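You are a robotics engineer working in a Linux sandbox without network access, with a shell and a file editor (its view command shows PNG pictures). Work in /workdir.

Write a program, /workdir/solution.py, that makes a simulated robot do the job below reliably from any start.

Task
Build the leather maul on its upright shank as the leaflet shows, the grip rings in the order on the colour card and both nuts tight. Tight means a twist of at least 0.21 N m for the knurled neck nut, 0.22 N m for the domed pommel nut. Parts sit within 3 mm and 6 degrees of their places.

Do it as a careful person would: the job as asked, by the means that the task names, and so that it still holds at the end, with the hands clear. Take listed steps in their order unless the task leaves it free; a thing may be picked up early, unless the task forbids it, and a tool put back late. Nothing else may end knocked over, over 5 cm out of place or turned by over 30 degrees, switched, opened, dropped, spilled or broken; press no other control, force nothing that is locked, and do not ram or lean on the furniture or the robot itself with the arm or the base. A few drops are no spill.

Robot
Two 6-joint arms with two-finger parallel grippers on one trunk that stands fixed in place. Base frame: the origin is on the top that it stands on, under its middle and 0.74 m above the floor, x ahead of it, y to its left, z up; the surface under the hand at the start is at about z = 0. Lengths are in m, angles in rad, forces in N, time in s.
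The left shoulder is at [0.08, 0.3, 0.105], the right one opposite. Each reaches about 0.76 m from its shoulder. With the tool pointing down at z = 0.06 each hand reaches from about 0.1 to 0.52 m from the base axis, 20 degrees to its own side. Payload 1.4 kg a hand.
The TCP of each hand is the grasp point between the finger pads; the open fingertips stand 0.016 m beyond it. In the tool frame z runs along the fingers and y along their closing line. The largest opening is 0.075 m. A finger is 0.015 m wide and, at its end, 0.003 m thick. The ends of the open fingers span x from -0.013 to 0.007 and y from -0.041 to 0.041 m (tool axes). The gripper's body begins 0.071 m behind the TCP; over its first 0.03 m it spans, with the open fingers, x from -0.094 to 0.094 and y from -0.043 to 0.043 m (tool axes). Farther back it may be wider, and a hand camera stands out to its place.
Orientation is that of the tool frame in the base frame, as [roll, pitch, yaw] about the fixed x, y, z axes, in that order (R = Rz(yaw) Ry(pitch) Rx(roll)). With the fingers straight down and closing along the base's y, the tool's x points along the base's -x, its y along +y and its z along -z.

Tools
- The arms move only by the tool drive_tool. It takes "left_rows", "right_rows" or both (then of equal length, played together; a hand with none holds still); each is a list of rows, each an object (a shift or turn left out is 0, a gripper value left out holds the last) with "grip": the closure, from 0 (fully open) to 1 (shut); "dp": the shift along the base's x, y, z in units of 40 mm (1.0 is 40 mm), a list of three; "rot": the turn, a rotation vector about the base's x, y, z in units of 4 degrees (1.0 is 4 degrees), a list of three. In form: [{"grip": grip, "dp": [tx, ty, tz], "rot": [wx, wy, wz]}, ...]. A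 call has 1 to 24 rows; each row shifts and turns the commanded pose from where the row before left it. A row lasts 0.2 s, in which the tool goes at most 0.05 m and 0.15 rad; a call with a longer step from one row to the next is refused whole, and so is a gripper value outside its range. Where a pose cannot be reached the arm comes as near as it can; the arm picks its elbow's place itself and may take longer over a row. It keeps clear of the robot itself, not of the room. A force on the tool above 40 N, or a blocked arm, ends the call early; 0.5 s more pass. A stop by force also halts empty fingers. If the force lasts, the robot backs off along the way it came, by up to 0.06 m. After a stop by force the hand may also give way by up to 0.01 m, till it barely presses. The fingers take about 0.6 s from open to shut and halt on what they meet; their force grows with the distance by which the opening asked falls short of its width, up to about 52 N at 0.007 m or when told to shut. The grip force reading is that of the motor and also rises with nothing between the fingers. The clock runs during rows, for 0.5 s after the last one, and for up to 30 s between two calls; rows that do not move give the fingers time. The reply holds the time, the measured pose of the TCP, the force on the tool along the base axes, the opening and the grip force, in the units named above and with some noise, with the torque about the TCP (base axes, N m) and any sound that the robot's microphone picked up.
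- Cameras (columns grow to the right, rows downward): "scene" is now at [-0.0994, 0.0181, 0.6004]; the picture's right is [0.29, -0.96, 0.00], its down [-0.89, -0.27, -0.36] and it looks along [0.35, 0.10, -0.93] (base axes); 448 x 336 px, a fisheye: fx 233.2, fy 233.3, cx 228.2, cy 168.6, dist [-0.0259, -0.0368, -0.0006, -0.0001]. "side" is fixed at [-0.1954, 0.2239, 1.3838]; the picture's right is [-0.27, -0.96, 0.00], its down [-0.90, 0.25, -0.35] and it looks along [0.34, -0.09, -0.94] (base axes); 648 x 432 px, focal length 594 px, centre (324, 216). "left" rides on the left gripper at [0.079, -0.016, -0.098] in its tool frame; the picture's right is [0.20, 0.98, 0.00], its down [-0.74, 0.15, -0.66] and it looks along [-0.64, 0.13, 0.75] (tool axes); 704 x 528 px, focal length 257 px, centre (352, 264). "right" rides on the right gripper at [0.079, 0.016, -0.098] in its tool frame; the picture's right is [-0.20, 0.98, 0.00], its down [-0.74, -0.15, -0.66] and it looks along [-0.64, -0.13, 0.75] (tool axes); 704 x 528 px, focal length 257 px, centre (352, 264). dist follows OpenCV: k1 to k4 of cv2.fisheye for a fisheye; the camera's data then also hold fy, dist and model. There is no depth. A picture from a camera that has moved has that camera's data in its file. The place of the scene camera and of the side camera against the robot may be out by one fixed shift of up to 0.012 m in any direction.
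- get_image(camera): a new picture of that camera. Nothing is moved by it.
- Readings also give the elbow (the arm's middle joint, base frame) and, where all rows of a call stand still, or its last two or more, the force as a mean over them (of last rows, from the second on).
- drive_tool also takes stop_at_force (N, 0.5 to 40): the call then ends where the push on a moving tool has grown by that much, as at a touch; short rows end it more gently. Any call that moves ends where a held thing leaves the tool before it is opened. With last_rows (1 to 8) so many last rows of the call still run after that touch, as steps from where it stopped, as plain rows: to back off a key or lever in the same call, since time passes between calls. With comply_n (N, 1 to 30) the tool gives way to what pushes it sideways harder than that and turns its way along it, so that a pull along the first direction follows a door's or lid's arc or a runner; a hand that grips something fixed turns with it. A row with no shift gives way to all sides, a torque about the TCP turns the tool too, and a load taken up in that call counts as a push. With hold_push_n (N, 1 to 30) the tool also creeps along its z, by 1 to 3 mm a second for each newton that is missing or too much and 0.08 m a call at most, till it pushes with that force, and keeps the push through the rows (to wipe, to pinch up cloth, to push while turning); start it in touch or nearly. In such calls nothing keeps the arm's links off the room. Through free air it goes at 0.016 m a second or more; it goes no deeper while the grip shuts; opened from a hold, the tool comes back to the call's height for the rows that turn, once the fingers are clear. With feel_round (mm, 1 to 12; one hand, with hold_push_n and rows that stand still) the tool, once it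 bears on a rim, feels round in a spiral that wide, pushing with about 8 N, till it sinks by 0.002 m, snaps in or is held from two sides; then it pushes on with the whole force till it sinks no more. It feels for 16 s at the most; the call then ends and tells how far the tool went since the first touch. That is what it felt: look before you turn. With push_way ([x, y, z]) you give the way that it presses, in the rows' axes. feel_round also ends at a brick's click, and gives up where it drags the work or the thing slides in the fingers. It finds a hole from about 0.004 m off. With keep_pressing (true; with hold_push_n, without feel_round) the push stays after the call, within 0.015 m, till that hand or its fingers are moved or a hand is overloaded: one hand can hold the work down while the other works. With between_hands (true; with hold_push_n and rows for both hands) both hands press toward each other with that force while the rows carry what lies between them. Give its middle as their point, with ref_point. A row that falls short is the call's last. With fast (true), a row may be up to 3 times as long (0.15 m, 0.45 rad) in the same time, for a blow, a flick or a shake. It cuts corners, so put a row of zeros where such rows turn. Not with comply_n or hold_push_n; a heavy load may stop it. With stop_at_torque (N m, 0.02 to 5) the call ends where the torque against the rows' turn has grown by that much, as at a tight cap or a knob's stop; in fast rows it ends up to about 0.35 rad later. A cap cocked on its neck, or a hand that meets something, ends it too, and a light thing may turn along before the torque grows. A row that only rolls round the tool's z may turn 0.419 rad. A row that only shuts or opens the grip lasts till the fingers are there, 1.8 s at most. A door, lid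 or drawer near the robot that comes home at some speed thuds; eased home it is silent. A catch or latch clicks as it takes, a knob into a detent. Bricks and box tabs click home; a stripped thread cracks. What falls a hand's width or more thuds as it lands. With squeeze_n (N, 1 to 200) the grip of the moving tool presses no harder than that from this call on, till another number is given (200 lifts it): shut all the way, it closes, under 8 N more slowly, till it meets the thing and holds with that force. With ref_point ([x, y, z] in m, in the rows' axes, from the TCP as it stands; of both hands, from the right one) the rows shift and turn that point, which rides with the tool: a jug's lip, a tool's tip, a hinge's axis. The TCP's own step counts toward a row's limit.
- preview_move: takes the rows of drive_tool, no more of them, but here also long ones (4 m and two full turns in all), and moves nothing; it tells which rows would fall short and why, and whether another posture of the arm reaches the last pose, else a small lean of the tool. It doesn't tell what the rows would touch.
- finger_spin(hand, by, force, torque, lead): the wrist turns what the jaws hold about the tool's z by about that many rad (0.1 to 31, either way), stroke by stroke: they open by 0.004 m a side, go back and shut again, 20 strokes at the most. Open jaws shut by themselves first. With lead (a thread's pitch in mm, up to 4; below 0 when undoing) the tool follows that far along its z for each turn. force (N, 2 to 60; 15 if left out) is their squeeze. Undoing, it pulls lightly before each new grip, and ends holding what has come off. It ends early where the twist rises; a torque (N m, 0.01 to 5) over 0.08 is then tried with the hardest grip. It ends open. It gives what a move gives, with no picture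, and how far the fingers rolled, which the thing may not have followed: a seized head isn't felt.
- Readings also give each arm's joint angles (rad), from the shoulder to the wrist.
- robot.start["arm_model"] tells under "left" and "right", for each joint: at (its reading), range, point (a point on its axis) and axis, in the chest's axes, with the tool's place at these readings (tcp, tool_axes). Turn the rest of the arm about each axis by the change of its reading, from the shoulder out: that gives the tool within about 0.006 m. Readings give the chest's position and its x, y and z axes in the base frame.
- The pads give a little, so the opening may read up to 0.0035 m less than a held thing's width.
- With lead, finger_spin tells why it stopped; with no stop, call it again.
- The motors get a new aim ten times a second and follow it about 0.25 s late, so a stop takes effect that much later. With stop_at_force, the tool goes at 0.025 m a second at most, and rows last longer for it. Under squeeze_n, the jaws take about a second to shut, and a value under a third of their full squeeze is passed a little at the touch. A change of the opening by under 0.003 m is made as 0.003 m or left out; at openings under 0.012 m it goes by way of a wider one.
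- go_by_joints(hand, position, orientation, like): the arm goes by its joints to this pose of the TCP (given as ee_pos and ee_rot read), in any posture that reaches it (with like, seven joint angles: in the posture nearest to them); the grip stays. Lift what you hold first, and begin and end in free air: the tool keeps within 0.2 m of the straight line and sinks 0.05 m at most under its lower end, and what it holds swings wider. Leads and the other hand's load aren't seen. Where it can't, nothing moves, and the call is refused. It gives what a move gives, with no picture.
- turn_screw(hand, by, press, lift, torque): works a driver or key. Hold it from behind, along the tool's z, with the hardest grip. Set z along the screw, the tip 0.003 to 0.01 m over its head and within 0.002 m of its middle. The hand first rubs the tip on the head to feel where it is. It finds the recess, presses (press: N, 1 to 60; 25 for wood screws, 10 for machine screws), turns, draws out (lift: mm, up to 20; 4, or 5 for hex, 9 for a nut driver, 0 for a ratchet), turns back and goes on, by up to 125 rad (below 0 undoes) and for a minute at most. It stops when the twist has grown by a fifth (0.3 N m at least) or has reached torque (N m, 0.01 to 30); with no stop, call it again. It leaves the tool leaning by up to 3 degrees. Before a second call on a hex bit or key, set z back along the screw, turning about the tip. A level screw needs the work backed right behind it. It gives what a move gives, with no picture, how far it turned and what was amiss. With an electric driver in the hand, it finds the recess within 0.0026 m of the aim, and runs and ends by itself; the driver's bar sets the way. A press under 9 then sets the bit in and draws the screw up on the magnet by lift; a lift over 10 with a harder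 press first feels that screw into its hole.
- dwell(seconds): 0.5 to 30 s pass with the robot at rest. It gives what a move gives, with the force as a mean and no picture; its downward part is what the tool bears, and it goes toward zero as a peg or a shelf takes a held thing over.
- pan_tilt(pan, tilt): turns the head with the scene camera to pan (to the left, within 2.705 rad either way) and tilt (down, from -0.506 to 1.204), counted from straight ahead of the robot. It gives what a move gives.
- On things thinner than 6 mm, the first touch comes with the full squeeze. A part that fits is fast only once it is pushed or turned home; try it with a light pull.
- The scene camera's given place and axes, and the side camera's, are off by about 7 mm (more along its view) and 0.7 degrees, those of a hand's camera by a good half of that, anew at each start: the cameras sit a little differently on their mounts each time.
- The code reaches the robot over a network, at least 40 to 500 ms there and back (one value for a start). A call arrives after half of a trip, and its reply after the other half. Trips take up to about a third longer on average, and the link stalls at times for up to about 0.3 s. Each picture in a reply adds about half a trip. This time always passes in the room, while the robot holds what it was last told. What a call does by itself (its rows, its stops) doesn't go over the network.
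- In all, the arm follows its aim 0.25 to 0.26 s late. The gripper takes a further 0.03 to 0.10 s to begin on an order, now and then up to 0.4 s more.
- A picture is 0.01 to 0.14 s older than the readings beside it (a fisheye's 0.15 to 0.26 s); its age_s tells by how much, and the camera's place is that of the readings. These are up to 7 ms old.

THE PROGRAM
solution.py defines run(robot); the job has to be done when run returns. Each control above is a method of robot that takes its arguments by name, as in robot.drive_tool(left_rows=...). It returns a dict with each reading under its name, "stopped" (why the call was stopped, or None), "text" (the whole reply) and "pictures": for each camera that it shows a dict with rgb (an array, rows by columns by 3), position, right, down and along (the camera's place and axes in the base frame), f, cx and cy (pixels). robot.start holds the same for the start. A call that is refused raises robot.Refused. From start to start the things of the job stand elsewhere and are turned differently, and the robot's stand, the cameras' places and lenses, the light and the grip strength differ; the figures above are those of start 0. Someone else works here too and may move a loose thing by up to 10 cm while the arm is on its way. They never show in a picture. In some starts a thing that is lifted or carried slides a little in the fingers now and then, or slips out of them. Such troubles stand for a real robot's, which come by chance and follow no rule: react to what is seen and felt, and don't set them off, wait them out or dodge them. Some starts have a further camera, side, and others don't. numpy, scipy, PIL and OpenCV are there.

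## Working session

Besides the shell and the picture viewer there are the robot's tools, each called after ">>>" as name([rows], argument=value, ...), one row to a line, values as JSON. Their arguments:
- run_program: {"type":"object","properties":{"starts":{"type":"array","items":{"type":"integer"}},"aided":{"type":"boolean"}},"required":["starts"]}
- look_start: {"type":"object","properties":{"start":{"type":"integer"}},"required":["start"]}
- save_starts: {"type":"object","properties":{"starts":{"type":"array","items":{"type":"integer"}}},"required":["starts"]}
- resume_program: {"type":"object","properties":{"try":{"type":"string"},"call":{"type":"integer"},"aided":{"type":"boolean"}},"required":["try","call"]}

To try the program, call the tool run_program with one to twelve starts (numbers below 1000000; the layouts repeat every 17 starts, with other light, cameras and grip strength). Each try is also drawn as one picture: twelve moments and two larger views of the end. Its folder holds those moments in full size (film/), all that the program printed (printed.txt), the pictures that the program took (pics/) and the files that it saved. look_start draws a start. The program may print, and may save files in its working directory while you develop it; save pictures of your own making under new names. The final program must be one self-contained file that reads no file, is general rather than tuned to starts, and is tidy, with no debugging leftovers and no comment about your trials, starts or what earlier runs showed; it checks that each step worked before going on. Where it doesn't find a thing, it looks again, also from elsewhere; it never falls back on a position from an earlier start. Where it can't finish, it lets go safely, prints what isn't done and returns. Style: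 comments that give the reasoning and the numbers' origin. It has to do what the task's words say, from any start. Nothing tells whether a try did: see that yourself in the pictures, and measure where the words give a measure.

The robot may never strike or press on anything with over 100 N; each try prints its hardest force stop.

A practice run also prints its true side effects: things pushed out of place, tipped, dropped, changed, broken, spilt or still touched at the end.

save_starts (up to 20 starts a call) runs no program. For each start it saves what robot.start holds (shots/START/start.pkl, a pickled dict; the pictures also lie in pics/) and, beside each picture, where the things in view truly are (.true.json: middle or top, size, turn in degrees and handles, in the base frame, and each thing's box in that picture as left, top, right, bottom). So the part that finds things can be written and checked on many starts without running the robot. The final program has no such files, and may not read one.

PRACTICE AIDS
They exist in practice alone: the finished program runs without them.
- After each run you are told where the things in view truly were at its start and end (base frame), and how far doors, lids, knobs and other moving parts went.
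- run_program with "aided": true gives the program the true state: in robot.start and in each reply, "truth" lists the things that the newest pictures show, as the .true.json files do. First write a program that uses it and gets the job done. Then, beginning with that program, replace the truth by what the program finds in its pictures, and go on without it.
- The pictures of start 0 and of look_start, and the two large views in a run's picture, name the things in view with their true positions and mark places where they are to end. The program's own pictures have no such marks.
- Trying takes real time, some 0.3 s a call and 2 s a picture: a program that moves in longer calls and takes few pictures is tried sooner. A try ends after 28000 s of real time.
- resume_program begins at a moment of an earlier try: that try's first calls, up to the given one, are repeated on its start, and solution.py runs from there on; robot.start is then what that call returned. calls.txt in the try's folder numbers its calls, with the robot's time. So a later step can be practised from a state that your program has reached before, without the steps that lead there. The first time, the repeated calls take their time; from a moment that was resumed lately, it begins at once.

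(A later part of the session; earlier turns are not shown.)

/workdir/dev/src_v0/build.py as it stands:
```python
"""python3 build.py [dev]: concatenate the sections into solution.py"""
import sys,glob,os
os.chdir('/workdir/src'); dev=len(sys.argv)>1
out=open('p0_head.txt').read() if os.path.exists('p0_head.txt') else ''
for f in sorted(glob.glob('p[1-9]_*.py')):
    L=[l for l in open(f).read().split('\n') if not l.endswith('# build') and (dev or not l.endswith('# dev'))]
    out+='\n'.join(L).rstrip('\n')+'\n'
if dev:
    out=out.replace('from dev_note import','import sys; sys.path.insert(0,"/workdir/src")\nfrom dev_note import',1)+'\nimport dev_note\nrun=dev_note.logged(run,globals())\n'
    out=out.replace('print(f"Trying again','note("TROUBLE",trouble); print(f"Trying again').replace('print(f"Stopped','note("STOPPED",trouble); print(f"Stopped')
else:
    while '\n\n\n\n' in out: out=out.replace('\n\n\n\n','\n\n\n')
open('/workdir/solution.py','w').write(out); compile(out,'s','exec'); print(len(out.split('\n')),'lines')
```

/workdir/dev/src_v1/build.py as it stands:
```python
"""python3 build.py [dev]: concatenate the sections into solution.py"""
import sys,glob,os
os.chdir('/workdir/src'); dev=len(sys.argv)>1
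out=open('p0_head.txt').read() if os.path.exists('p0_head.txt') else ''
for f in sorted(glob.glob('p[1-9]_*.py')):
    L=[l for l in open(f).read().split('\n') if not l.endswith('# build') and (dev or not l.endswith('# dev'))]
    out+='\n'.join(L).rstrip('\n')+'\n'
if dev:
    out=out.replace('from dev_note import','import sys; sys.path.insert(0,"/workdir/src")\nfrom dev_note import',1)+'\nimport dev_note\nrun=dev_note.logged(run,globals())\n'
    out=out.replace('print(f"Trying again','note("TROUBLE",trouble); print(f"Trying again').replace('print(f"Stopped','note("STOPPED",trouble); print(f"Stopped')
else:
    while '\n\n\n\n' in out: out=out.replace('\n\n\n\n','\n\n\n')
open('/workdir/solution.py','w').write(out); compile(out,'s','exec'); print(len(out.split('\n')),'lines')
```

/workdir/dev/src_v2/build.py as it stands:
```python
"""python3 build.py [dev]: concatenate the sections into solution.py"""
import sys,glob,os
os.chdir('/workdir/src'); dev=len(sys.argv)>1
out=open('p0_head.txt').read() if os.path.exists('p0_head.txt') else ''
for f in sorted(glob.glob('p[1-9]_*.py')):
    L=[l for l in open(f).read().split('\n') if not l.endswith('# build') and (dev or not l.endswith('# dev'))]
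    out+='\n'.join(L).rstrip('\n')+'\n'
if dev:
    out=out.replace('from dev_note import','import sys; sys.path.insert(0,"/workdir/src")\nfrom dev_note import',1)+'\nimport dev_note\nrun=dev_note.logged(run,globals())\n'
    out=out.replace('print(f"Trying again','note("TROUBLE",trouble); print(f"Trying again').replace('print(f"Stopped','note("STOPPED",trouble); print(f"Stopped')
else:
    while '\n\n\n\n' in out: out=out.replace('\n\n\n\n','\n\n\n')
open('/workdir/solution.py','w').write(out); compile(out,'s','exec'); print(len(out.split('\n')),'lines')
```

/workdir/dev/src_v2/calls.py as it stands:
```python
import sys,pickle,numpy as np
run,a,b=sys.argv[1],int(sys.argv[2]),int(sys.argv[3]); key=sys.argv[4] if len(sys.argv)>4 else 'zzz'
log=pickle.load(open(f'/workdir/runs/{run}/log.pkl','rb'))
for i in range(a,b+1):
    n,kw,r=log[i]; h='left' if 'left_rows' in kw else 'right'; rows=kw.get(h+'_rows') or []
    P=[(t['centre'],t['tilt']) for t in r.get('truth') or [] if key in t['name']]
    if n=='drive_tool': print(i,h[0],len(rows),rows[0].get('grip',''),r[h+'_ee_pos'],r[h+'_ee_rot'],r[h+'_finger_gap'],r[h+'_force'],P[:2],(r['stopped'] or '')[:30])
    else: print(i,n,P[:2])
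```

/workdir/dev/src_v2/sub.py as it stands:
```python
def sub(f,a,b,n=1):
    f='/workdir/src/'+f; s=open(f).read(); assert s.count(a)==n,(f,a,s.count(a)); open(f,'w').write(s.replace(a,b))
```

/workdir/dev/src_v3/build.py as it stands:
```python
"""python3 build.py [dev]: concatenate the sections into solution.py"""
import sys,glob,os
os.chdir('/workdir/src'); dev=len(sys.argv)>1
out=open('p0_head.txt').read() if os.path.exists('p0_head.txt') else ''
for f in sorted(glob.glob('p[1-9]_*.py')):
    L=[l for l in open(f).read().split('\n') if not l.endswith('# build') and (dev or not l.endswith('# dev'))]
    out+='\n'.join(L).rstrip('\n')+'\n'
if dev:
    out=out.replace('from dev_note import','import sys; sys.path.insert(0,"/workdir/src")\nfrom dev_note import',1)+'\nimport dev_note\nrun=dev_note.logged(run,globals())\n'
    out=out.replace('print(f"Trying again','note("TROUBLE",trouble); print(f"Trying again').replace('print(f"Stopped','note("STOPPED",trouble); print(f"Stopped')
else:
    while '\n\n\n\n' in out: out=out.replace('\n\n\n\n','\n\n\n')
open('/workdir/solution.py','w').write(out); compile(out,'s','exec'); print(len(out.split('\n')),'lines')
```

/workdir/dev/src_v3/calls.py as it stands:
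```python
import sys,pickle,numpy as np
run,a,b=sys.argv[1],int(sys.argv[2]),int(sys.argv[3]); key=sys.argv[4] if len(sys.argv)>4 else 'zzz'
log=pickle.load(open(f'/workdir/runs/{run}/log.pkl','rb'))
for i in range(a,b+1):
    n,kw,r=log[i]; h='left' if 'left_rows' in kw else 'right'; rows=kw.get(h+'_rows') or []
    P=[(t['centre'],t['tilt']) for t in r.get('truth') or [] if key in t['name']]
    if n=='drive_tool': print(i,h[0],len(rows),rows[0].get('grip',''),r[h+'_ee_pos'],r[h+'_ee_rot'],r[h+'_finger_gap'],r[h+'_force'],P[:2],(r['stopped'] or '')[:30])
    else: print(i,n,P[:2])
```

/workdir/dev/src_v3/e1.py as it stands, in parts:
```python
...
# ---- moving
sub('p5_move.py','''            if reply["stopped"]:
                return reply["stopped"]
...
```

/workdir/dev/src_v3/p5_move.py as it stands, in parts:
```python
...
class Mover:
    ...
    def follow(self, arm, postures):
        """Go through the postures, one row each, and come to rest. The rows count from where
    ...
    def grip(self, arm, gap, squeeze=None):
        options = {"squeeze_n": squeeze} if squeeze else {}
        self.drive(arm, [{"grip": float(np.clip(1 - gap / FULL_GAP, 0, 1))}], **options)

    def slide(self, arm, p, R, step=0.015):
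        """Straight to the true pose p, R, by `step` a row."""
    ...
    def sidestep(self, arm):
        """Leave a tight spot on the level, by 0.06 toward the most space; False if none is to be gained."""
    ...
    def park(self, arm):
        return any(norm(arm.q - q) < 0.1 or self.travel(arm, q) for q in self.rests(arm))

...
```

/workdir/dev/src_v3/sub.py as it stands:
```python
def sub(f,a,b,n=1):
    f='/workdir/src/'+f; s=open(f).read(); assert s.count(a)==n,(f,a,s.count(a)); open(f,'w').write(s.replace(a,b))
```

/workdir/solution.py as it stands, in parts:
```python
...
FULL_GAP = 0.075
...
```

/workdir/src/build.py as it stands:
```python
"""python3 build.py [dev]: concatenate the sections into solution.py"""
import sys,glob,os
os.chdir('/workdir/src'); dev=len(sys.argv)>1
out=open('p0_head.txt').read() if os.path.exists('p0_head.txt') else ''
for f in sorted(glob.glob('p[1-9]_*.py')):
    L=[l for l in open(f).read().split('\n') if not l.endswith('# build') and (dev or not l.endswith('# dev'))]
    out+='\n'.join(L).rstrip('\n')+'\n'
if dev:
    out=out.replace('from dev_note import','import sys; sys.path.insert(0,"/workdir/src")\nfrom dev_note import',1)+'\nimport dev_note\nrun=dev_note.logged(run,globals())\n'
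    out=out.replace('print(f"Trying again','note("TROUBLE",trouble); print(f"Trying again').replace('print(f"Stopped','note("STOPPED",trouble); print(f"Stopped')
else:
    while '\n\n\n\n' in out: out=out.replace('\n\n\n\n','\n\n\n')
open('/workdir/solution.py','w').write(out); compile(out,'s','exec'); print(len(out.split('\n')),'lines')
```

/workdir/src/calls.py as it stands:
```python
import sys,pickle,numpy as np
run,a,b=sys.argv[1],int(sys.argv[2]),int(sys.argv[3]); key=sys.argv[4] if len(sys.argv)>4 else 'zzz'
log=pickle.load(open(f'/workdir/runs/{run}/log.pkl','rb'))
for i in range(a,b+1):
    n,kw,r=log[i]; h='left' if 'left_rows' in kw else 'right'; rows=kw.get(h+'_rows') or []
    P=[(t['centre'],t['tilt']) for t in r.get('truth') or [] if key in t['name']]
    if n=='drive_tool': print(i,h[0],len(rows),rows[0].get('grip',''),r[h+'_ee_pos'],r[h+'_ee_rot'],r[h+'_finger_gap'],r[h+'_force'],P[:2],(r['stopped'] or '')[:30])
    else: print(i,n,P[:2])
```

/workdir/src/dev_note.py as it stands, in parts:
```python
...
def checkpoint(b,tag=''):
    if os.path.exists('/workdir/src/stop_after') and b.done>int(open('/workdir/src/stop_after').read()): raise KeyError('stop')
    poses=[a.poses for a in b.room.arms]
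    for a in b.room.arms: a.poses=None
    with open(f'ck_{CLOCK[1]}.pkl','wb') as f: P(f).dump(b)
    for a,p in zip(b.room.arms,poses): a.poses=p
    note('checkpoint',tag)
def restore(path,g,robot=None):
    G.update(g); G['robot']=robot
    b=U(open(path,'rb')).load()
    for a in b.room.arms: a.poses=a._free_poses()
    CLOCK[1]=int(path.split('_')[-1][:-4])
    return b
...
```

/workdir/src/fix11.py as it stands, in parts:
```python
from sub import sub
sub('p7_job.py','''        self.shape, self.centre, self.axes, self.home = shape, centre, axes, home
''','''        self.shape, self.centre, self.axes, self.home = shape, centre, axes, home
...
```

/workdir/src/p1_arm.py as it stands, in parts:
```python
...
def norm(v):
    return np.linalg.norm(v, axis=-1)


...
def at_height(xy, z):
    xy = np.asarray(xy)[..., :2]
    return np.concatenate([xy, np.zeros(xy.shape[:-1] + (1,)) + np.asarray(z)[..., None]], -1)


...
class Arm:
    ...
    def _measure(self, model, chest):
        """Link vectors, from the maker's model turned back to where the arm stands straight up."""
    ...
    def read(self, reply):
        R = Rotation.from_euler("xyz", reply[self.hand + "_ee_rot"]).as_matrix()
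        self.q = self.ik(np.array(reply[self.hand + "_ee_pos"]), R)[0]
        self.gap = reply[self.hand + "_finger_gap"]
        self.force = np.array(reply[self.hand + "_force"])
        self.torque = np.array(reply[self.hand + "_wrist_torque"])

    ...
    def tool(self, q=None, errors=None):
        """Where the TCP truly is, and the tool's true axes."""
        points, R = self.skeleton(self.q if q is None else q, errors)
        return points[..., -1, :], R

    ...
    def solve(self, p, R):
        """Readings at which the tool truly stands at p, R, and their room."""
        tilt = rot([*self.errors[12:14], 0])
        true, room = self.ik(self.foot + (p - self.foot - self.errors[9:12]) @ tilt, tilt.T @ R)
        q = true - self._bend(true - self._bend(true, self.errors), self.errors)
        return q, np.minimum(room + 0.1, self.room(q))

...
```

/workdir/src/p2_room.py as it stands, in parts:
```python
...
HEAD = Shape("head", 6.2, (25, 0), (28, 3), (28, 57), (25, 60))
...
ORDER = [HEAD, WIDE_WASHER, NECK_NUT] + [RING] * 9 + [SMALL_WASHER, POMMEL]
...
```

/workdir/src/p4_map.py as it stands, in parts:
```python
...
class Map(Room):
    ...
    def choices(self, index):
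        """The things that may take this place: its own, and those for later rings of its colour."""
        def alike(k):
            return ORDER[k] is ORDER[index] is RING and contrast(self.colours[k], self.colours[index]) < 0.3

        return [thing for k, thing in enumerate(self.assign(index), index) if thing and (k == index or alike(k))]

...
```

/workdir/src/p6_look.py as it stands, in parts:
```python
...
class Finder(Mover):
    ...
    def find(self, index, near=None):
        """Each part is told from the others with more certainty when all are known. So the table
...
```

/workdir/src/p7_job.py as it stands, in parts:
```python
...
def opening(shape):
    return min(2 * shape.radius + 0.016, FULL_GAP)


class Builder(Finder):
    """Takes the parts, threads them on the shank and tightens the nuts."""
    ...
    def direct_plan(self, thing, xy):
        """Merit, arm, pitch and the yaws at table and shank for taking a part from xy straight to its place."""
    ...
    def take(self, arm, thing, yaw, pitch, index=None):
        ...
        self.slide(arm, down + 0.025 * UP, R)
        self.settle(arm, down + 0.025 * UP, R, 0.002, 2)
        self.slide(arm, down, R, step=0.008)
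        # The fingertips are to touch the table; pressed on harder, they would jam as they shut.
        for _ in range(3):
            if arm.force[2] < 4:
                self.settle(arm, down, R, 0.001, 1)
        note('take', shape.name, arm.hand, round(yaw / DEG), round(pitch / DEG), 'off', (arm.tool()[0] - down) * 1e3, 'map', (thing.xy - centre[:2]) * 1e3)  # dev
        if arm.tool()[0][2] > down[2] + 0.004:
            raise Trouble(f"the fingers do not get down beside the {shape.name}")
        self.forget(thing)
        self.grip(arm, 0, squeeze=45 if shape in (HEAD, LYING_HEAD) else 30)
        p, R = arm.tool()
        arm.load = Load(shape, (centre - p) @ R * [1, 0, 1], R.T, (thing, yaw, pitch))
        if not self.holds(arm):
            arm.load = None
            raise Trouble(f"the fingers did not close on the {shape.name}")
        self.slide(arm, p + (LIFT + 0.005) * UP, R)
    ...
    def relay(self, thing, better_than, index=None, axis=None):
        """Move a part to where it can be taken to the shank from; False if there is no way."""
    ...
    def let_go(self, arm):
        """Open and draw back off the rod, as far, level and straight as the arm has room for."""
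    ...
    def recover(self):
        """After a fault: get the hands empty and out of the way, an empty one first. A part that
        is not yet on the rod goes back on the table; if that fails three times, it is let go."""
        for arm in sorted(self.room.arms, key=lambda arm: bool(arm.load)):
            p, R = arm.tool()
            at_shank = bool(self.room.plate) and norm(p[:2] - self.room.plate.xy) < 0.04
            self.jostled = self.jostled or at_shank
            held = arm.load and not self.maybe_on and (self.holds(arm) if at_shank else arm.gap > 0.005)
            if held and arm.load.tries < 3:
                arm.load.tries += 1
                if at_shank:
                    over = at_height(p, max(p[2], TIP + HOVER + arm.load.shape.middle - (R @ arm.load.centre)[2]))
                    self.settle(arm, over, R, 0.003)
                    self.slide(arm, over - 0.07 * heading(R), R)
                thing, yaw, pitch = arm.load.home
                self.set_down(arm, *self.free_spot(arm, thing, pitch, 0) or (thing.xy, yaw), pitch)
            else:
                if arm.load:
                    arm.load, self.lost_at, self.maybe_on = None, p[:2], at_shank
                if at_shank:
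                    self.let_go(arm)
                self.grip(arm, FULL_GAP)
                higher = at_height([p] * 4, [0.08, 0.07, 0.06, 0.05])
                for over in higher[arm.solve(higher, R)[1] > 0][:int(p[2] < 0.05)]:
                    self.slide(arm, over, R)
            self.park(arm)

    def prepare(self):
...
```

```bash
cd /workdir/src; python3 calls.py 041_start131 51 61 | cut -c1-150; cat > resume.py <<'E'
b=restore('041_start131/ck_57.pkl')
for a in b.room.arms: a.read(robot.start)
room=b.room
b.recover()
for k in range(5):
  for thing in room.things:
    if min(norm(thing.xy-a.foot[:2]) for a in room.arms)<0.1:
        try:
            print('relay',thing.xy,b.relay(thing,.1))
        except Trouble as t:
            print('T',t); checkpoint(b,'trouble')
            try: b.recover()
            except Trouble as t: print('T2',t); checkpoint(b,'trouble2'); raise SystemError
E
python3 build.py dev
```

```text
51 r 1 0.36 [0.2055, -0.365, 0.2723] [3.112, 0.798, 2.642] 0.048 [-0.7, 0.0, 0.7] [] 
52 r 18  [0.1405, -0.3305, 0.0498] [-3.084, -0.614, 2.272] 0.048 [0.3, 0.4, 0.0] [] 
53 get_image []
54 r 2  [0.1397, -0.3278, 0.0709] [-3.082, -0.621, 2.263] 0.048 [-0.2, 0.7, 1.1] [] 
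55 r 4  [0.1419, -0.3294, 0.0406] [-3.087, -0.613, 2.264] 0.048 [-0.4, 0.8, 1.3] [] 
56 r 2  [0.1404, -0.328, 0.0385] [-3.096, -0.614, 2.272] 0.048 [0.2, -0.3, -0.1] [] 
57 r 5  [0.1415, -0.3287, 0.0176] [-3.086, -0.616, 2.263] 0.048 [0.9, -1.0, 4.9] [] 
58 l 1 0.0 [0.4289, 0.2447, 0.1978] [2.803, 1.0, 2.866] 0.075 [-0.3, -0.1, 0.2] [] 
59 l 13  [0.2071, 0.3649, 0.266] [-3.12, 0.763, -2.665] 0.075 [0.1, -0.7, -0.9] [] 
60 r 1 0.0 [0.1461, -0.3264, 0.0184] [-3.107, -0.618, 2.257] 0.0748 [2.8, 0.3, 4.5] [] 
61 r 5  [0.1386, -0.3297, 0.0719] [-3.074, -0.623, 2.272] 0.075 [0.7, 0.1, -0.3] [] 
2223 lines
```

>>> resume_program(try="041_start131", call=57, aided=true)

```text
start 131: the program ran to its end; ended at 172 s after 22 calls; force stops 0; side effects: none; picture: runs/042_start131/film.png
truly, at the start (base frame, m): maul head middle [0.377, 0.168, 0.03], turned 76.0 degrees; wide brass washer middle [0.263, 0.327, 0.004], turned -28.0 degrees; leather grip ring middle [0.138, -0.323, 0.005], turned 166.0 degrees; leather grip ring middle [0.258, 0.092, 0.005], turned -47.0 degrees; leather grip ring middle [0.15, -0.083, 0.005], turned -26.0 degrees; leather grip ring middle [0.348, -0.114, 0.005], turned -39.0 degrees; leather grip ring middle [0.465, 0.166, 0.005], turned -109.0 degrees; leather grip ring middle [0.533, 0.093, 0.005], turned -179.0 degrees; leather grip ring middle [0.14, 0.195, 0.005], turned -62.0 degrees; leather grip ring middle [0.384, -0.206, 0.005], turned 47.0 degrees; leather grip ring middle [0.425, 0.072, 0.005], turned 155.0 degrees; small brass washer middle [0.281, -0.128, 0.004], turned 41.0 degrees; knurled neck nut middle [0.208, 0.15, 0.007], turned -16.0 degrees; domed pommel nut middle [0.181, 0.069, 0.011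], turned -71.0 degrees; leaflet middle [0.578, -0.242, 0.133], turned -88.0 degrees; colour card middle [0.612, 0.227, 0.068], turned -87.0 degrees
truly, at the end (base frame, m): maul head middle [0.377, 0.168, 0.03], turned 76.0 degrees; wide brass washer middle [0.263, 0.327, 0.004], turned -28.0 degrees; leather grip ring middle [0.138, -0.323, 0.005], turned 166.0 degrees; leather grip ring middle [0.258, 0.092, 0.005], turned -47.0 degrees; leather grip ring middle [0.15, -0.083, 0.005], turned -26.0 degrees; leather grip ring middle [0.348, -0.114, 0.005], turned -39.0 degrees; leather grip ring middle [0.465, 0.166, 0.005], turned -109.0 degrees; leather grip ring middle [0.533, 0.093, 0.005], turned -179.0 degrees; leather grip ring middle [0.14, 0.195, 0.005], turned -62.0 degrees; leather grip ring middle [0.384, -0.206, 0.005], turned 47.0 degrees; leather grip ring middle [0.425, 0.072, 0.005], turned 155.0 degrees; small brass washer middle [0.281, -0.128, 0.004], turned 41.0 degrees; knurled neck nut middle [0.208, 0.15, 0.007], turned -16.0 degrees; domed pommel nut middle [0.181, 0.069, 0.011], turned -71.0 degrees; maul shank middle [0.33, 0.01, 0.11], turned -90.0 degrees; leaflet middle [0.578, -0.242, 0.133], turned -88.0 degrees
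T the fingers do not get down beside the ring
T the fingers do not get down beside the ring
T2 the right arm was stopped (right hand out of reach, approached as far as the arm can: row 4 (row 4: the arm would meet the robot's body; short by 0.012 m and 0.0 rad))
le "solution.py", line 1133, in slide
    self.pass_through(arm, postures)
    ~~~~~~~~~~~~~~~~~^^^^^^^^^^^^^^^
  File "solution.py", line 1118, in pass_through
    raise Trouble(f"the {arm.hand} arm was stopped ({stopped})")
<run_path>.Trouble: the right arm was stopped (right hand out of reach, approached as far as the arm can: row 4 (row 4: the arm would meet the robot's body; short by 0.012 m and 0.0 rad))

During handling of the above exception, another exception occurred:

Traceback (most recent call last):
  File "/workdir/src/dev_note.py", line 75, in run
    g['note']=note; exec(open('/workdir/src/resume.py').read(),dict(g,robot=L,restore=lambda p:restore('/workdir/runs/'+p,g,L),LAST=LAST))
                    ~~~~^^^^^^^^^^^^^^^^^^^^^^^^^^^^^^^^^^^^^^^^^^^^^^^^^^^^^^^^^^^^^^^^^^^^^^^^^^^^^^^^^^^^^^^^^^^^^^^^^^^^^^^^^^^^^^^^^^
  File "<string>", line 13, in <module>
SystemError

end [171.4, 79] 0 11
```

```bash
cd /workdir; cut -c1-250 runs/042_*/notes.txt | head -30
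```

```text
[138s #62] relay [ 0.13 -0.32] [ 0.2  -0.32] [-46.67 -35.   -85.18 -35.  ]
[150s #68] take ring right -47 -35 off [ 1.95 -0.65  4.25] map [0. 0.]
[150s #68] checkpoint trouble
[158s #72] relay [ 0.13 -0.32] [ 0.2  -0.32] [-46.67 -35.   -85.18 -35.  ]
[168s #76] take ring right -47 -35 off [-0.21  0.33  4.1 ] map [0. 0.]
[168s #76] checkpoint trouble
[171s #79]    ! drive_tool right hand out of reach, approached as far as the arm can: row 4 (row 4: the arm would meet the robot's body; short by 0.012 m and 0.0 rad)
[171s #79] checkpoint trouble2
[171s #79] Traceback (most recent call last): |   File "<string>", line 9, in <module> |   File "solution.py", line 1724, in relay |     self.take(arm, thing, *here, index) |     ~~~~~~~~~^^^^^^^^^^^^^^^^^^^^^^^^^^ |   File "solution.py", line 1690, 
```

```bash
cd /workdir/src; python3 - <<'E'
from sub import sub
sub('p7_job.py','''        if arm.tool()[0][2] > down[2] + 0.004:
''','''        # On the table they can read 5 mm high; on top of a part they stay 8 mm higher or more.
        if arm.tool()[0][2] > down[2] + 0.0065:
''')
sub('p7_job.py','''                if at_shank:
                    self.let_go(arm)
                self.grip(arm, FULL_GAP)
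                higher = at_height([p] * 4, [0.08, 0.07, 0.06, 0.05])
                for over in higher[arm.solve(higher, R)[1] > 0][:int(p[2] < 0.05)]:
                    self.slide(arm, over, R)
            self.park(arm)
''','''                if at_shank:
                    self.let_go(arm)
                elif p[2] < 0.05:
                    # Opened no wider than on its way down, the hand has room to rise again.
                    self.grip(arm, opening(ORDER[min(self.done, len(ORDER) - 1)]))
                    q, room = arm.solve(np.linspace(p, at_height(p, 0.075), 6), R)
                    self.follow(arm, q[:1 + np.cumprod(room[1:] > 0).sum()])
            if not self.park(arm) and self.sidestep(arm):
                self.park(arm)
            self.grip(arm, FULL_GAP)
''')
E
grep -n "def recover" -A32 p7_job.py
```

```text
692:    def recover(self):
693-        """After a fault: get the hands empty and out of the way, an empty one first. A part that
694-        is not yet on the rod goes back on the table; if that fails three times, it is let go."""
695-        for arm in sorted(self.room.arms, key=lambda arm: bool(arm.load)):
696-            p, R = arm.tool()
697-            at_shank = bool(self.room.plate) and norm(p[:2] - self.room.plate.xy) < 0.04
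698-            self.jostled = self.jostled or at_shank
699-            held = arm.load and not self.maybe_on and (self.holds(arm) if at_shank else arm.gap > 0.005)
700-            if held and arm.load.tries < 3:
701-                arm.load.tries += 1
702-                if at_shank:
703-                    over = at_height(p, max(p[2], TIP + HOVER + arm.load.shape.middle - (R @ arm.load.centre)[2]))
704-                    self.settle(arm, over, R, 0.003)
705-                    self.slide(arm, over - 0.07 * heading(R), R)
706-                thing, yaw, pitch = arm.load.home
707-                self.set_down(arm, *self.free_spot(arm, thing, pitch, 0) or (thing.xy, yaw), pitch)
708-            else:
709-                if arm.load:
710-                    arm.load, self.lost_at, self.maybe_on = None, p[:2], at_shank
711-                if at_shank:
712-                    self.let_go(arm)
713-                elif p[2] < 0.05:
714-                    # Opened no wider than on its way down, the hand has room to rise again.
715-                    self.grip(arm, opening(ORDER[min(self.done, len(ORDER) - 1)]))
716-                    q, room = arm.solve(np.linspace(p, at_height(p, 0.075), 6), R)
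717-                    self.follow(arm, q[:1 + np.cumprod(room[1:] > 0).sum()])
718-            if not self.park(arm) and self.sidestep(arm):
719-                self.park(arm)
720-            self.grip(arm, FULL_GAP)
721-
722-    def prepare(self):
723-        self.raise_hands()
724-        self.find_fixtures()
```

```bash
cd /workdir/src; python3 - <<'E'
from sub import sub
sub('p7_job.py','''                elif p[2] < 0.05:
                    # Opened no wider than on its way down, the hand has room to rise again.
                    self.grip(arm, opening(ORDER[min(self.done, len(ORDER) - 1)]))
                    q, room = arm.solve(np.linspace(p, at_height(p, 0.075), 6), R)
                    self.follow(arm, q[:1 + np.cumprod(room[1:] > 0).sum()])
            if not self.park(arm) and self.sidestep(arm):
                self.park(arm)
            self.grip(arm, FULL_GAP)
''','''                # Opened no wider than on its way down, the hand has room to rise again.
                self.grip(arm, arm.opened)
                if p[2] < 0.05:
                    q, room = arm.solve(np.linspace(p, at_height(p, 0.075), 6), R)
                    self.follow(arm, q[:1 + np.cumprod(room[1:] > 0).sum()])
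            if not self.park(arm) and self.sidestep(arm):
                self.park(arm)
''')
sub('p5_move.py','''        options = {"squeeze_n": squeeze} if squeeze else {}
''','''        options = {"squeeze_n": squeeze} if squeeze else {}
        arm.opened = gap or arm.opened
''')
E
sed -n 98,110p p1_arm.py; grep -n "FULL_GAP" p*.py | cut -c1-140
```

```text
    def __init__(self, start, hand):
        self.hand = hand
        self.errors = self.USUAL
        self.load = None
        self._measure(start["arm_model"][hand], np.array(start["chest position"]))
        self.read(start)
        p, R = self.fk(self.q)
        eye, eye_axes = picture_pose(start["pictures"][hand])
        self.eye, self.eye_axes = R.T @ (eye - p), R.T @ eye_axes
        self.poses = self._free_poses()

    def _measure(self, model, chest):
        """Link vectors, from the maker's model turned back to where the arm stands straight up."""
p1_arm.py:77:FULL_GAP = 0.075
p5_move.py:51:        self.drive(arm, [{"grip": float(np.clip(1 - gap / FULL_GAP, 0, 1))}], **options)
p6_look.py:29:            self.grip(arm, FULL_GAP)
p7_job.py:45:    return min(2 * shape.radius + 0.016, FULL_GAP)
p7_job.py:291:        self.grip(arm, FULL_GAP)
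p7_job.py:518:        self.grip(arm, FULL_GAP)
```

```bash
cd /workdir/src; python3 - <<'E'
from sub import sub
sub('p1_arm.py','''        self.load = None
        self._measure(''','''        self.load = None
        self.opened = FULL_GAP            # how wide the fingers were when they were last open
        self._measure(''')
E
cat > resume.py <<'E'
b=Builder(robot); b.prepare(); checkpoint(b,'prepared')
room=b.room
for k in range(3):
  for thing in list(room.things):
    if thing in room.things and thing.shape is not HEAD and thing.sightings and b.direct_plan(thing,thing.xy)[0]<.15:
        index=[i for i in range(14) if thing in room.choices(i)]
        b.find(0,b.lost_at)
        try:
            print('relay',thing.xy,b.relay(thing,.1))
        except Trouble as t:
            print('T',t); checkpoint(b,'trouble')
            try: b.recover()
            except Trouble as t: print('T2',t); checkpoint(b,'trouble2')
E
python3 build.py dev; grep -n "def choices" -A8 p4_map.py; grep -n "def assign" -A15 p4_map.py;  grep -n "def missing" -A4 p4_map.py
```

```text
2228 lines
211:    def choices(self, index):
212-        """The things that may take this place: its own, and those for later rings of its colour."""
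213-        def alike(k):
214-            return ORDER[k] is ORDER[index] is RING and contrast(self.colours[k], self.colours[index]) < 0.3
215-
216-        return [thing for k, thing in enumerate(self.assign(index), index) if thing and (k == index or alike(k))]
217-
218-    def match(self, view, sightings):
219-        """The thing that each sighting shows, or None. Until an arm is calibrated its camera is
196:    def assign(self, first):
197-        """The thing for each place in ORDER from `first` on; None where none fits."""
198-        things = [t for t in self.things if t.sightings]
199-        costs = np.full((len(ORDER) - first, len(things) + len(ORDER)), 25.0)
200-        for j, thing in enumerate(things):
201-            colour = thing.typical(lambda s: s.colour) - self.white
202-            costs[:, j] = [thing.unlike(shape) + unlike_colour(colour, shape, wanted)
203-                           for shape, wanted in zip(ORDER[first:], self.colours[first:])]
204-        chosen = [things[j] if j < len(things) else None for j in linear_sum_assignment(costs)[1]]
205-        self.costs = costs[linear_sum_assignment(costs)]  # dev
206-        for shape, thing in zip(ORDER[first:], chosen):
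207-            if thing:
208-                thing.shape, thing.known = shape, True
209-        return chosen
210-
211-    def choices(self, index):
174:    def missing(self, first):
175-        """The shapes from `first` on in ORDER for which no thing is known."""
176-        return [shape for shape, thing in zip(ORDER[first:], self.assign(first)) if not thing]
177-
178-    def read_card(self, view):
```

```bash
cd /workdir/src; rm -f force_resume stop_after; python3 build.py dev; cat > chk.py <<'E'
# summary of dev runs: python3 chk.py PREFIX
import sys,glob,pickle,re,os,numpy as np
for d in sorted(glob.glob(f'/workdir/runs/{sys.argv[1]}_*')):
    if not os.path.exists(d+'/notes.txt'): print(d,'no notes'); continue
    L=open(d+'/notes.txt').read().split('\n')
    print('==',d.split('/')[-1],L[-2][:14])
    for l in L:
        if re.search(r'TROUBLE|caught|straighten|press home|fallen|stray|topple|relay|Traceback|   ! |leant',l): print('  ',l[:int(sys.argv[2]) if len(sys.argv)>2 else 130])
E
```

```text
2228 lines
```

>>> run_program(starts=[165,153,155,162,164,169], aided=true)

```text
start 165: the program ran to its end; ended at 1391 s after 866 calls; force stops 0; side effects: none; picture: runs/043_start165/film.png
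truly, at the start (base frame, m): maul head middle [0.377, 0.168, 0.03], turned 76.0 degrees; wide brass washer middle [0.263, 0.327, 0.004], turned -28.0 degrees; leather grip ring middle [0.138, -0.323, 0.005], turned 166.0 degrees; leather grip ring middle [0.258, 0.092, 0.005], turned -47.0 degrees; leather grip ring middle [0.15, -0.083, 0.005], turned -26.0 degrees; leather grip ring middle [0.348, -0.114, 0.005], turned -39.0 degrees; leather grip ring middle [0.465, 0.166, 0.005], turned -109.0 degrees; leather grip ring middle [0.533, 0.093, 0.005], turned -179.0 degrees; leather grip ring middle [0.14, 0.195, 0.005], turned -62.0 degrees; leather grip ring middle [0.384, -0.206, 0.005], turned 47.0 degrees; leather grip ring middle [0.425, 0.072, 0.005], turned 155.0 degrees; small brass washer middle [0.281, -0.128, 0.004], turned 41.0 degrees; knurled neck nut middle [0.208, 0.15, 0.007], turned -16.0 degrees; domed pommel nut middle [0.181, 0.069, 0.011], turned -71.0 degrees; leaflet middle [0.578, -0.242, 0.133], turned -88.0 degrees; colour card middle [0.612, 0.227, 0.068], turned -87.0 degrees
truly, at the end (base frame, m): maul head middle [0.33, 0.009, 0.05], turned 50.0 degrees; wide brass washer middle [0.33, 0.01, 0.084], turned -66.0 degrees; leather grip ring middle [0.33, 0.011, 0.157], turned -142.0 degrees; leather grip ring middle [0.33, 0.01, 0.177], turned -50.0 degrees; leather grip ring middle [0.33, 0.01, 0.127], turned 4.0 degrees; leather grip ring middle [0.33, 0.01, 0.107], turned -24.0 degrees; leather grip ring middle [0.33, 0.01, 0.147], turned -139.0 degrees; leather grip ring middle [0.33, 0.01, 0.137], turned 149.0 degrees; leather grip ring middle [0.33, 0.01, 0.167], turned -152.0 degrees; leather grip ring middle [0.33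, 0.011, 0.117], turned 80.0 degrees; leather grip ring middle [0.33, 0.01, 0.187], turned 139.0 degrees; small brass washer middle [0.33, 0.011, 0.195], turned 54.0 degrees; knurled neck nut middle [0.33, 0.01, 0.095], turned -58.0 degrees; domed pommel nut middle [0.33, 0.01, 0.21], turned -112.0 degrees; maul shank middle [0.33, 0.01, 0.11], turned -91.0 degrees; leaflet middle [0.578, -0.242, 0.133], turned -88.0 degrees
Trying again: the ring is no longer where it was.
end [1390.7, 866] 95 819

start 153: the program ran to its end; ended at 1498 s after 889 calls; force stops 0; side effects: none; picture: runs/043_start153/film.png
truly, at the start (base frame, m): maul head middle [0.38, 0.026, 0.03], turned 109.0 degrees; wide brass washer middle [0.238, 0.388, 0.004], turned 100.0 degrees; leather grip ring middle [0.274, -0.277, 0.005], turned 88.0 degrees; leather grip ring middle [0.303, 0.229, 0.005], turned -41.0 degrees; leather grip ring middle [0.251, -0.084, 0.005], turned 87.0 degrees; leather grip ring middle [0.48, 0.016, 0.005], turned 152.0 degrees; leather grip ring middle [0.252, 0.16, 0.005], turned 106.0 degrees; leather grip ring middle [0.024, -0.145, 0.005], turned 115.0 degrees; leather grip ring middle [0.133, 0.181, 0.005], turned 146.0 degrees; leather grip ring middle [0.248, -0.142, 0.005], turned -154.0 degrees; leather grip ring middle [0.375, 0.152, 0.005], turned -72.0 degrees; small brass washer middle [0.141, -0.277, 0.004], turned -141.0 degrees; knurled neck nut middle [0.275, -0.212, 0.007], turned -41.0 degrees; domed pommel nut middle [0.154, 0.087, 0.011], turned 161.0 degrees; colour card middle [0.473, 0.358, 0.068], turned -107.0 degrees; leaflet middle [0.521, -0.262, 0.133], turned -91.0 degrees
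truly, at the end (base frame, m): maul head middle [0.28, 0.06, 0.05], turned 100.0 degrees; wide brass washer middle [0.28, 0.059, 0.084], turned -140.0 degrees; leather grip ring middle [0.28, 0.06, 0.107], turned 162.0 degrees; leather grip ring middle [0.28, 0.059, 0.177], turned -74.0 degrees; leather grip ring middle [0.28, 0.059, 0.127], turned 94.0 degrees; leather grip ring middle [0.28, 0.059, 0.137], turned 176.0 degrees; leather grip ring middle [0.28, 0.059, 0.147], turned 113.0 degrees; leather grip ring middle [0.28, 0.059, 0.157], turned 141.0 degrees; leather grip ring middle [0.28, 0.059, 0.167], turned -119.0 degrees; leather grip ring middle [0.28, 0.059, 0.117], turned -144.0 degrees; leather grip ring middle [0.28, 0.059, 0.187], turned -98.0 degrees; small brass washer middle [0.28, 0.06, 0.195], turned -41.0 degrees; knurled neck nut middle [0.28, 0.06, 0.095], turned -54.0 degrees; domed pommel nut middle [0.28, 0.06, 0.21], turned 123.0 degrees; colour card middle [0.473, 0.358, 0.068], turned -107.0 degrees; leaflet middle [0.522, -0.264, 0.133], turned -91.0 degrees
Trying again: the fingers did not close on the ring.
Trying again: the right arm finds no free way.
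end [1497.5, 889] 95 864

start 155: the program ran to its end; ended at 4293 s after 2003 calls; force stops 1, the hardest at 40 N; side effects: maul shank tipped; picture: runs/043_start155/film.png
truly, at the start (base frame, m): maul head middle [0.239, 0.142, 0.03], turned 40.0 degrees; wide brass washer middle [0.166, 0.026, 0.004], turned -8.0 degrees; leather grip ring middle [0.232, -0.024, 0.005], turned 77.0 degrees; leather grip ring middle [0.133, 0.24, 0.005], turned 98.0 degrees; leather grip ring middle [0.191, -0.181, 0.005], turned 82.0 degrees; leather grip ring middle [0.331, 0.36, 0.005], turned 130.0 degrees; leather grip ring middle [0.249, 0.231, 0.005], turned 44.0 degrees; leather grip ring middle [0.306, -0.204, 0.005], turned -89.0 degrees; leather grip ring middle [0.34, -0.13, 0.005], turned -31.0 degrees; leather grip ring middle [0.401, -0.038, 0.005], turned 154.0 degrees; leather grip ring middle [0.472, 0.051, 0.005], turned 124.0 degrees; small brass washer middle [0.395, -0.321, 0.004], turned 101.0 degrees; knurled neck nut middle [0.137, -0.085, 0.007], turned -55.0 degrees; domed pommel nut middle [0.417, -0.109, 0.011], turned -25.0 degrees; colour card middle [0.539, 0.269, 0.068], turned -107.0 degrees; leaflet middle [0.586, -0.221, 0.133], turned -90.0 degrees
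truly, at the end (base frame, m): maul head middle [0.403, 0.057, 0.031], turned -89.0 degrees; wide brass washer middle [0.43, 0.078, 0.026], turned -77.0 degrees; leather grip ring middle [0.232, -0.024, 0.005], turned 77.0 degrees; leather grip ring middle [0.141, 0.119, 0.005], turned 57.0 degrees; leather grip ring middle [0.191, -0.181, 0.005], turned 82.0 degrees; leather grip ring middle [0.33, 0.009, 0.023], turned 73.0 degrees; leather grip ring middle [0.249, 0.231, 0.005], turned 44.0 degrees; leather grip ring middle [0.485, 0.118, 0.016], turned -47.0 degrees; leather grip ring middle [0.34, -0.13, 0.005], turned -31.0 degrees; leather grip ring middle [0.325, 0.01, 0.013], turned 110.0 degrees; leather grip ring middle [0.476, 0.066, 0.005], turned 141.0 degrees; small brass washer middle [0.395, -0.321, 0.004], turned 101.0 degrees; knurled neck nut middle [0.439, 0.084, 0.025], turned -57.0 degrees; domed pommel nut middle [0.417, -0.109, 0.011], turned -25.0 degrees; colour card middle [0.54, 0.271, 0.068], turned -107.0 degrees; maul shank middle [0.451, 0.092, 0.023], turned -48.0 degrees
Trying again: the left arm was stopped (stopped in row 5 (left hand): the force on the tool passed its limit at 40 N (the readings are from after the stop); the commanded pose is now the measured one).
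Trying again: the ring is not on the shank.
Trying again: the shank does not show upright in its place.
Trying again: the ring is not on the shank.
Trying again: the shank does not show upright in its place.
Trying again: the shank does not show upright in its place.
Trying again: the fingers did not close on the ring.
Trying again: the shank does not show upright in its place.
Trying again: the shank does not show upright in its place.
Trying again: the shank does not show upright in its place.
Trying again: the shank does not show upright in its place.
Trying again: the shank does not show upright in its place.
Stopped: the ring could not be put on. Not done: ring, ring, ring, ring, ring, ring, ring, ring, small washer, pommel nut.
end [4292.7, 2003] 455 1744

start 162: the program ran to its end; ended at 1499 s after 877 calls; force stops 0; side effects: none; picture: runs/043_start162/film.png
truly, at the start (base frame, m): maul head middle [0.387, -0.168, 0.03], turned -8.0 degrees; wide brass washer middle [0.226, 0.26, 0.004], turned -120.0 degrees; leather grip ring middle [0.448, -0.382, 0.005], turned 78.0 degrees; leather grip ring middle [0.446, 0.135, 0.005], turned 10.0 degrees; leather grip ring middle [0.407, 0.017, 0.005], turned 156.0 degrees; leather grip ring middle [0.41, -0.065, 0.005], turned -147.0 degrees; leather grip ring middle [0.368, 0.195, 0.005], turned 118.0 degrees; leather grip ring middle [0.456, -0.247, 0.005], turned 153.0 degrees; leather grip ring middle [0.135, 0.007, 0.005], turned 22.0 degrees; leather grip ring middle [0.27, -0.125, 0.005], turned 166.0 degrees; leather grip ring middle [0.235, 0.171, 0.005], turned 148.0 degrees; small brass washer middle [0.294, 0.119, 0.004], turned 20.0 degrees; knurled neck nut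 middle [0.368, -0.295, 0.007], turned 108.0 degrees; domed pommel nut middle [0.143, -0.079, 0.011], turned -36.0 degrees; colour card middle [0.482, 0.279, 0.068], turned -102.0 degrees; leaflet middle [0.599, -0.24, 0.133], turned -90.0 degrees
truly, at the end (base frame, m): maul head middle [0.33, 0.011, 0.05], turned -10.0 degrees; wide brass washer middle [0.331, 0.01, 0.084], turned -156.0 degrees; leather grip ring middle [0.33, 0.01, 0.107], turned 137.0 degrees; leather grip ring middle [0.33, 0.01, 0.177], turned -33.0 degrees; leather grip ring middle [0.33, 0.01, 0.167], turned -11.0 degrees; leather grip ring middle [0.33, 0.01, 0.157], turned 156.0 degrees; leather grip ring middle [0.33, 0.01, 0.147], turned 87.0 degrees; leather grip ring middle [0.33, 0.01, 0.137], turned -166.0 degrees; leather grip ring middle [0.331, 0.01, 0.127], turned 50.0 degrees; leather grip ring middle [0.33, 0.01, 0.117], turned -177.0 degrees; leather grip ring middle [0.33, 0.01, 0.187], turned 125.0 degrees; small brass washer middle [0.33, 0.01, 0.195], turned 8.0 degrees; knurled neck nut middle [0.33, 0.01, 0.095], turned 134.0 degrees; domed pommel nut middle [0.33, 0.01, 0.21], turned -41.0 degrees; colour card middle [0.482, 0.279, 0.068], turned -102.0 degrees; maul shank middle [0.33, 0.01, 0.11], turned -91.0 degrees
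Trying again: the left arm finds no free way.
Trying again: the left arm was stopped (stopped in row 8 (left hand): the held thing left the tool; the commanded pose is now the measured one).
end [1499.0, 877] 95 914

start 164: the program ran to its end; ended at 1590 s after 911 calls; force stops 0; side effects: none; picture: runs/043_start164/film.png
truly, at the start (base frame, m): maul head middle [0.24, 0.085, 0.03], turned -54.0 degrees; wide brass washer middle [0.423, 0.137, 0.004], turned -96.0 degrees; leather grip ring middle [0.206, -0.326, 0.005], turned -14.0 degrees; leather grip ring middle [0.502, 0.216, 0.005], turned -112.0 degrees; leather grip ring middle [0.273, -0.178, 0.005], turned 121.0 degrees; leather grip ring middle [0.351, 0.281, 0.005], turned -110.0 degrees; leather grip ring middle [0.344, 0.349, 0.005], turned 68.0 degrees; leather grip ring middle [0.431, -0.168, 0.005], turned 67.0 degrees; leather grip ring middle [0.357, -0.163, 0.005], turned -98.0 degrees; leather grip ring middle [0.312, -0.241, 0.005], turned 131.0 degrees; leather grip ring middle [0.398, 0.204, 0.005], turned -157.0 degrees; small brass washer middle [0.398, -0.081, 0.004], turned 158.0 degrees; knurled neck nut middle [0.158, -0.26, 0.007], turned -112.0 degrees; domed pommel nut middle [0.423, 0.035, 0.011], turned -88.0 degrees; leaflet middle [0.594, -0.218, 0.133], turned -91.0 degrees; colour card middle [0.626, 0.14, 0.068], turned -98.0 degrees
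truly, at the end (base frame, m): maul head middle [0.33, 0.01, 0.05], turned -71.0 degrees; wide brass washer middle [0.331, 0.01, 0.084], turned -115.0 degrees; leather grip ring middle [0.33, 0.011, 0.157], turned -35.0 degrees; leather grip ring middle [0.33, 0.01, 0.117], turned -150.0 degrees; leather grip ring middle [0.33, 0.01, 0.127], turned 139.0 degrees; leather grip ring middle [0.33, 0.01, 0.137], turned -170.0 degrees; leather grip ring middle [0.33, 0.01, 0.147], turned 9.0 degrees; leather grip ring middle [0.33, 0.01, 0.107], turned 95.0 degrees; leather grip ring middle [0.33, 0.01, 0.167], turned -90.0 degrees; leather grip ring middle [0.33, 0.011, 0.177], turned 163.0 degrees; leather grip ring middle [0.33, 0.011, 0.187], turned 167.0 degrees; small brass washer middle [0.33, 0.011, 0.195], turned 121.0 degrees; knurled neck nut middle [0.33, 0.01, 0.095], turned -42.0 degrees; domed pommel nut middle [0.33, 0.01, 0.21], turned -45.0 degrees; maul shank middle [0.33, 0.01, 0.11], turned -91.0 degrees
Trying again: the fingers did not close on the wide washer.
end [1589.8, 911] 111 877

start 169: the program ran to its end; ended at 1528 s after 907 calls; force stops 0; side effects: none; picture: runs/043_start169/film.png
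truly, at the start (base frame, m): maul head middle [0.142, 0.083, 0.03], turned 40.0 degrees; wide brass washer middle [0.389, 0.019, 0.004], turned -51.0 degrees; leather grip ring middle [0.409, -0.365, 0.005], turned 28.0 degrees; leather grip ring middle [0.313, 0.195, 0.005], turned -167.0 degrees; leather grip ring middle [0.293, -0.433, 0.005], turned 78.0 degrees; leather grip ring middle [0.234, 0.093, 0.005], turned -127.0 degrees; leather grip ring middle [0.304, -0.004, 0.005], turned -169.0 degrees; leather grip ring middle [0.154, -0.37, 0.005], turned 29.0 degrees; leather grip ring middle [0.407, 0.117, 0.005], turned -51.0 degrees; leather grip ring middle [0.248, -0.047, 0.005], turned -175.0 degrees; leather grip ring middle [0.441, -0.075, 0.005], turned -21.0 degrees; small brass washer middle [0.15, -0.222, 0.004], turned 87.0 degrees; knurled neck nut middle [0.25, -0.332, 0.007], turned -109.0 degrees; domed pommel nut middle [0.27, -0.505, 0.011], turned 19.0 degrees; leaflet middle [0.549, -0.39, 0.133], turned -90.0 degrees; maul shank middle [0.28, -0.14, 0.11], turned -90.0 degrees
truly, at the end (base frame, m): maul head middle [0.281, -0.14, 0.05], turned -14.0 degrees; wide brass washer middle [0.281, -0.14, 0.084], turned -35.0 degrees; leather grip ring middle [0.28, -0.14, 0.107], turned 72.0 degrees; leather grip ring middle [0.28, -0.14, 0.117], turned 150.0 degrees; leather grip ring middle [0.28, -0.14, 0.127], turned 147.0 degrees; leather grip ring middle [0.28, -0.14, 0.137], turned -159.0 degrees; leather grip ring middle [0.28, -0.141, 0.147], turned -179.0 degrees; leather grip ring middle [0.28, -0.141, 0.157], turned -164.0 degrees; leather grip ring middle [0.28, -0.141, 0.167], turned -89.0 degrees; leather grip ring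 middle [0.28, -0.141, 0.177], turned -173.0 degrees; leather grip ring middle [0.28, -0.141, 0.187], turned -44.0 degrees; small brass washer middle [0.28, -0.141, 0.195], turned 135.0 degrees; knurled neck nut middle [0.28, -0.14, 0.095], turned -37.0 degrees; domed pommel nut middle [0.28, -0.14, 0.21], turned 71.0 degrees; maul shank middle [0.28, -0.14, 0.11], turned -91.0 degrees; leaflet middle [0.549, -0.39, 0.133], turned -90.0 degrees
end [1527.5, 907] 99 901
```

```bash
cd /workdir/src; python3 chk.py 043 | head -70
```

```text
== 043_start153 [1491s #886]  
   [792s #463] TROUBLE the fingers did not close on the ring
   [944s #562] TROUBLE the right arm finds no free way
   [1083s #652] relay [ 0.13 -0.28] [ 0.2  -0.28] [-31.   -35.   -54.82 -35.  ]
== 043_start155 [4269s #1993] 
   [592s #370] relay [ 0.4  -0.04] [0.42 0.  ] [  3.86  10.   -60.8   10.  ]
   [621s #385]    ! drive_tool stopped in row 5 (left hand): the force on the tool passed its limit at 40 N (the readings are from af
   [621s #385] TROUBLE the left arm was stopped (stopped in row 5 (left hand): the force on the tool passed its limit at 40 N (the re
   [703s #429]    ! drive_tool heard: thud
   [733s #445] straighten 0.0
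   [742s #448] straighten 0.2
   [752s #451] straighten 0.2
   [772s #463] TROUBLE the ring is not on the shank
   [998s #557] stray 0.564 [0.47 0.1 ]
   [1022s #569] fallen 5 0.408 [0.47 0.1  0.02] [0.71 0.71 0.  ]
   [1022s #569] topple 0.698 left [0.45 0.08] [0.48 0.11]
   [1074s #596] TROUBLE the shank does not show upright in its place
   [1111s #614] straighten 0.0
   [1122s #618] straighten 0.0
   [1132s #621] straighten 0.0
   [1182s #656]    ! drive_tool heard: thud
   [1214s #673] straighten 0.0
   [1226s #677] straighten 0.0
   [1235s #680] straighten 0.0
   [1255s #692] TROUBLE the ring is not on the shank
   [1488s #789] stray 0.395 [0.52 0.14]
   [1520s #804] fallen 5 0.249 [0.44 0.07 0.02] [0.71 0.71 0.  ]
   [1520s #804] relay [0.13 0.24] [0.16 0.2 ] [  0.75 -28.   -86.97 -28.  ]
   [1788s #919] stray 0.394 [0.52 0.14]
   [1817s #930] fallen 5 0.805 [0.16 0.2  0.01] [0. 0. 1.]
   [1856s #948] TROUBLE the shank does not show upright in its place
   [1903s #968] straighten 0.0
   [1914s #972] straighten 0.0
   [1924s #975] straighten 0.0
   [2153s #1072] stray 0.395 [0.52 0.14]
   [2183s #1083] fallen 5 0.812 [0.16 0.2  0.01] [0. 0. 1.]
   [2211s #1098] TROUBLE the shank does not show upright in its place
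   [2253s #1116] straighten 0.0
   [2264s #1120] straighten 0.0
   [2275s #1124] straighten 0.9
   [2499s #1222] stray 0.454 [0.52 0.14]
   [2528s #1233] fallen 5 0.795 [0.16 0.2  0.01] [0. 0. 1.]
   [2557s #1245] TROUBLE the fingers did not close on the ring
   [2787s #1343] stray 0.422 [0.47 0.12]
   [2817s #1354] fallen 5 0.037 [0.06 0.27 0.02] [-0.26  0.97  0.  ]
   [2855s #1374] TROUBLE the shank does not show upright in its place
   [2897s #1394] straighten 0.0
   [2909s #1399] straighten 0.0
   [2920s #1403] straighten 0.0
   [3160s #1501] stray 0.39 [0.52 0.14]
   [3191s #1514] fallen 5 0.842 [0.14 0.12 0.01] [0. 0. 1.]
   [3223s #1534] TROUBLE the shank does not show upright in its place
   [3264s #1551] straighten 0.5
   [3274s #1554] straighten 0.0
   [3284s #1557] straighten 1.1
   [3499s #1654] stray 0.404 [0.52 0.14]
   [3527s #1666] fallen 5 0.77 [0.14 0.12 0.01] [0. 0. 1.]
   [3553s #1681] TROUBLE the shank does not show upright in its place
   [3600s #1701] straighten 0.0
   [3610s #1704] straighten 0.4
   [3620s #1707] straighten 0.0
   [3858s #1809] stray 0.478 [0.52 0.14]
   [3890s #1822] fallen 5 0.803 [0.14 0.12 0.01] [0. 0. 1.]
   [3919s #1839] TROUBLE the shank does not show upright in its place
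   [3961s #1857] straighten 0.0
   [3972s #1861] straighten 0.0
   [3982s #1865] straighten 0.0
   [4202s #1960] stray 0.425 [0.47 0.12]
   [4229s #1972] fallen 5 0.795 [0.14 0.12 0.01] [0. 0. 1.]
   [4263s #1990] TROUBLE the shank does not show upright in its place
```

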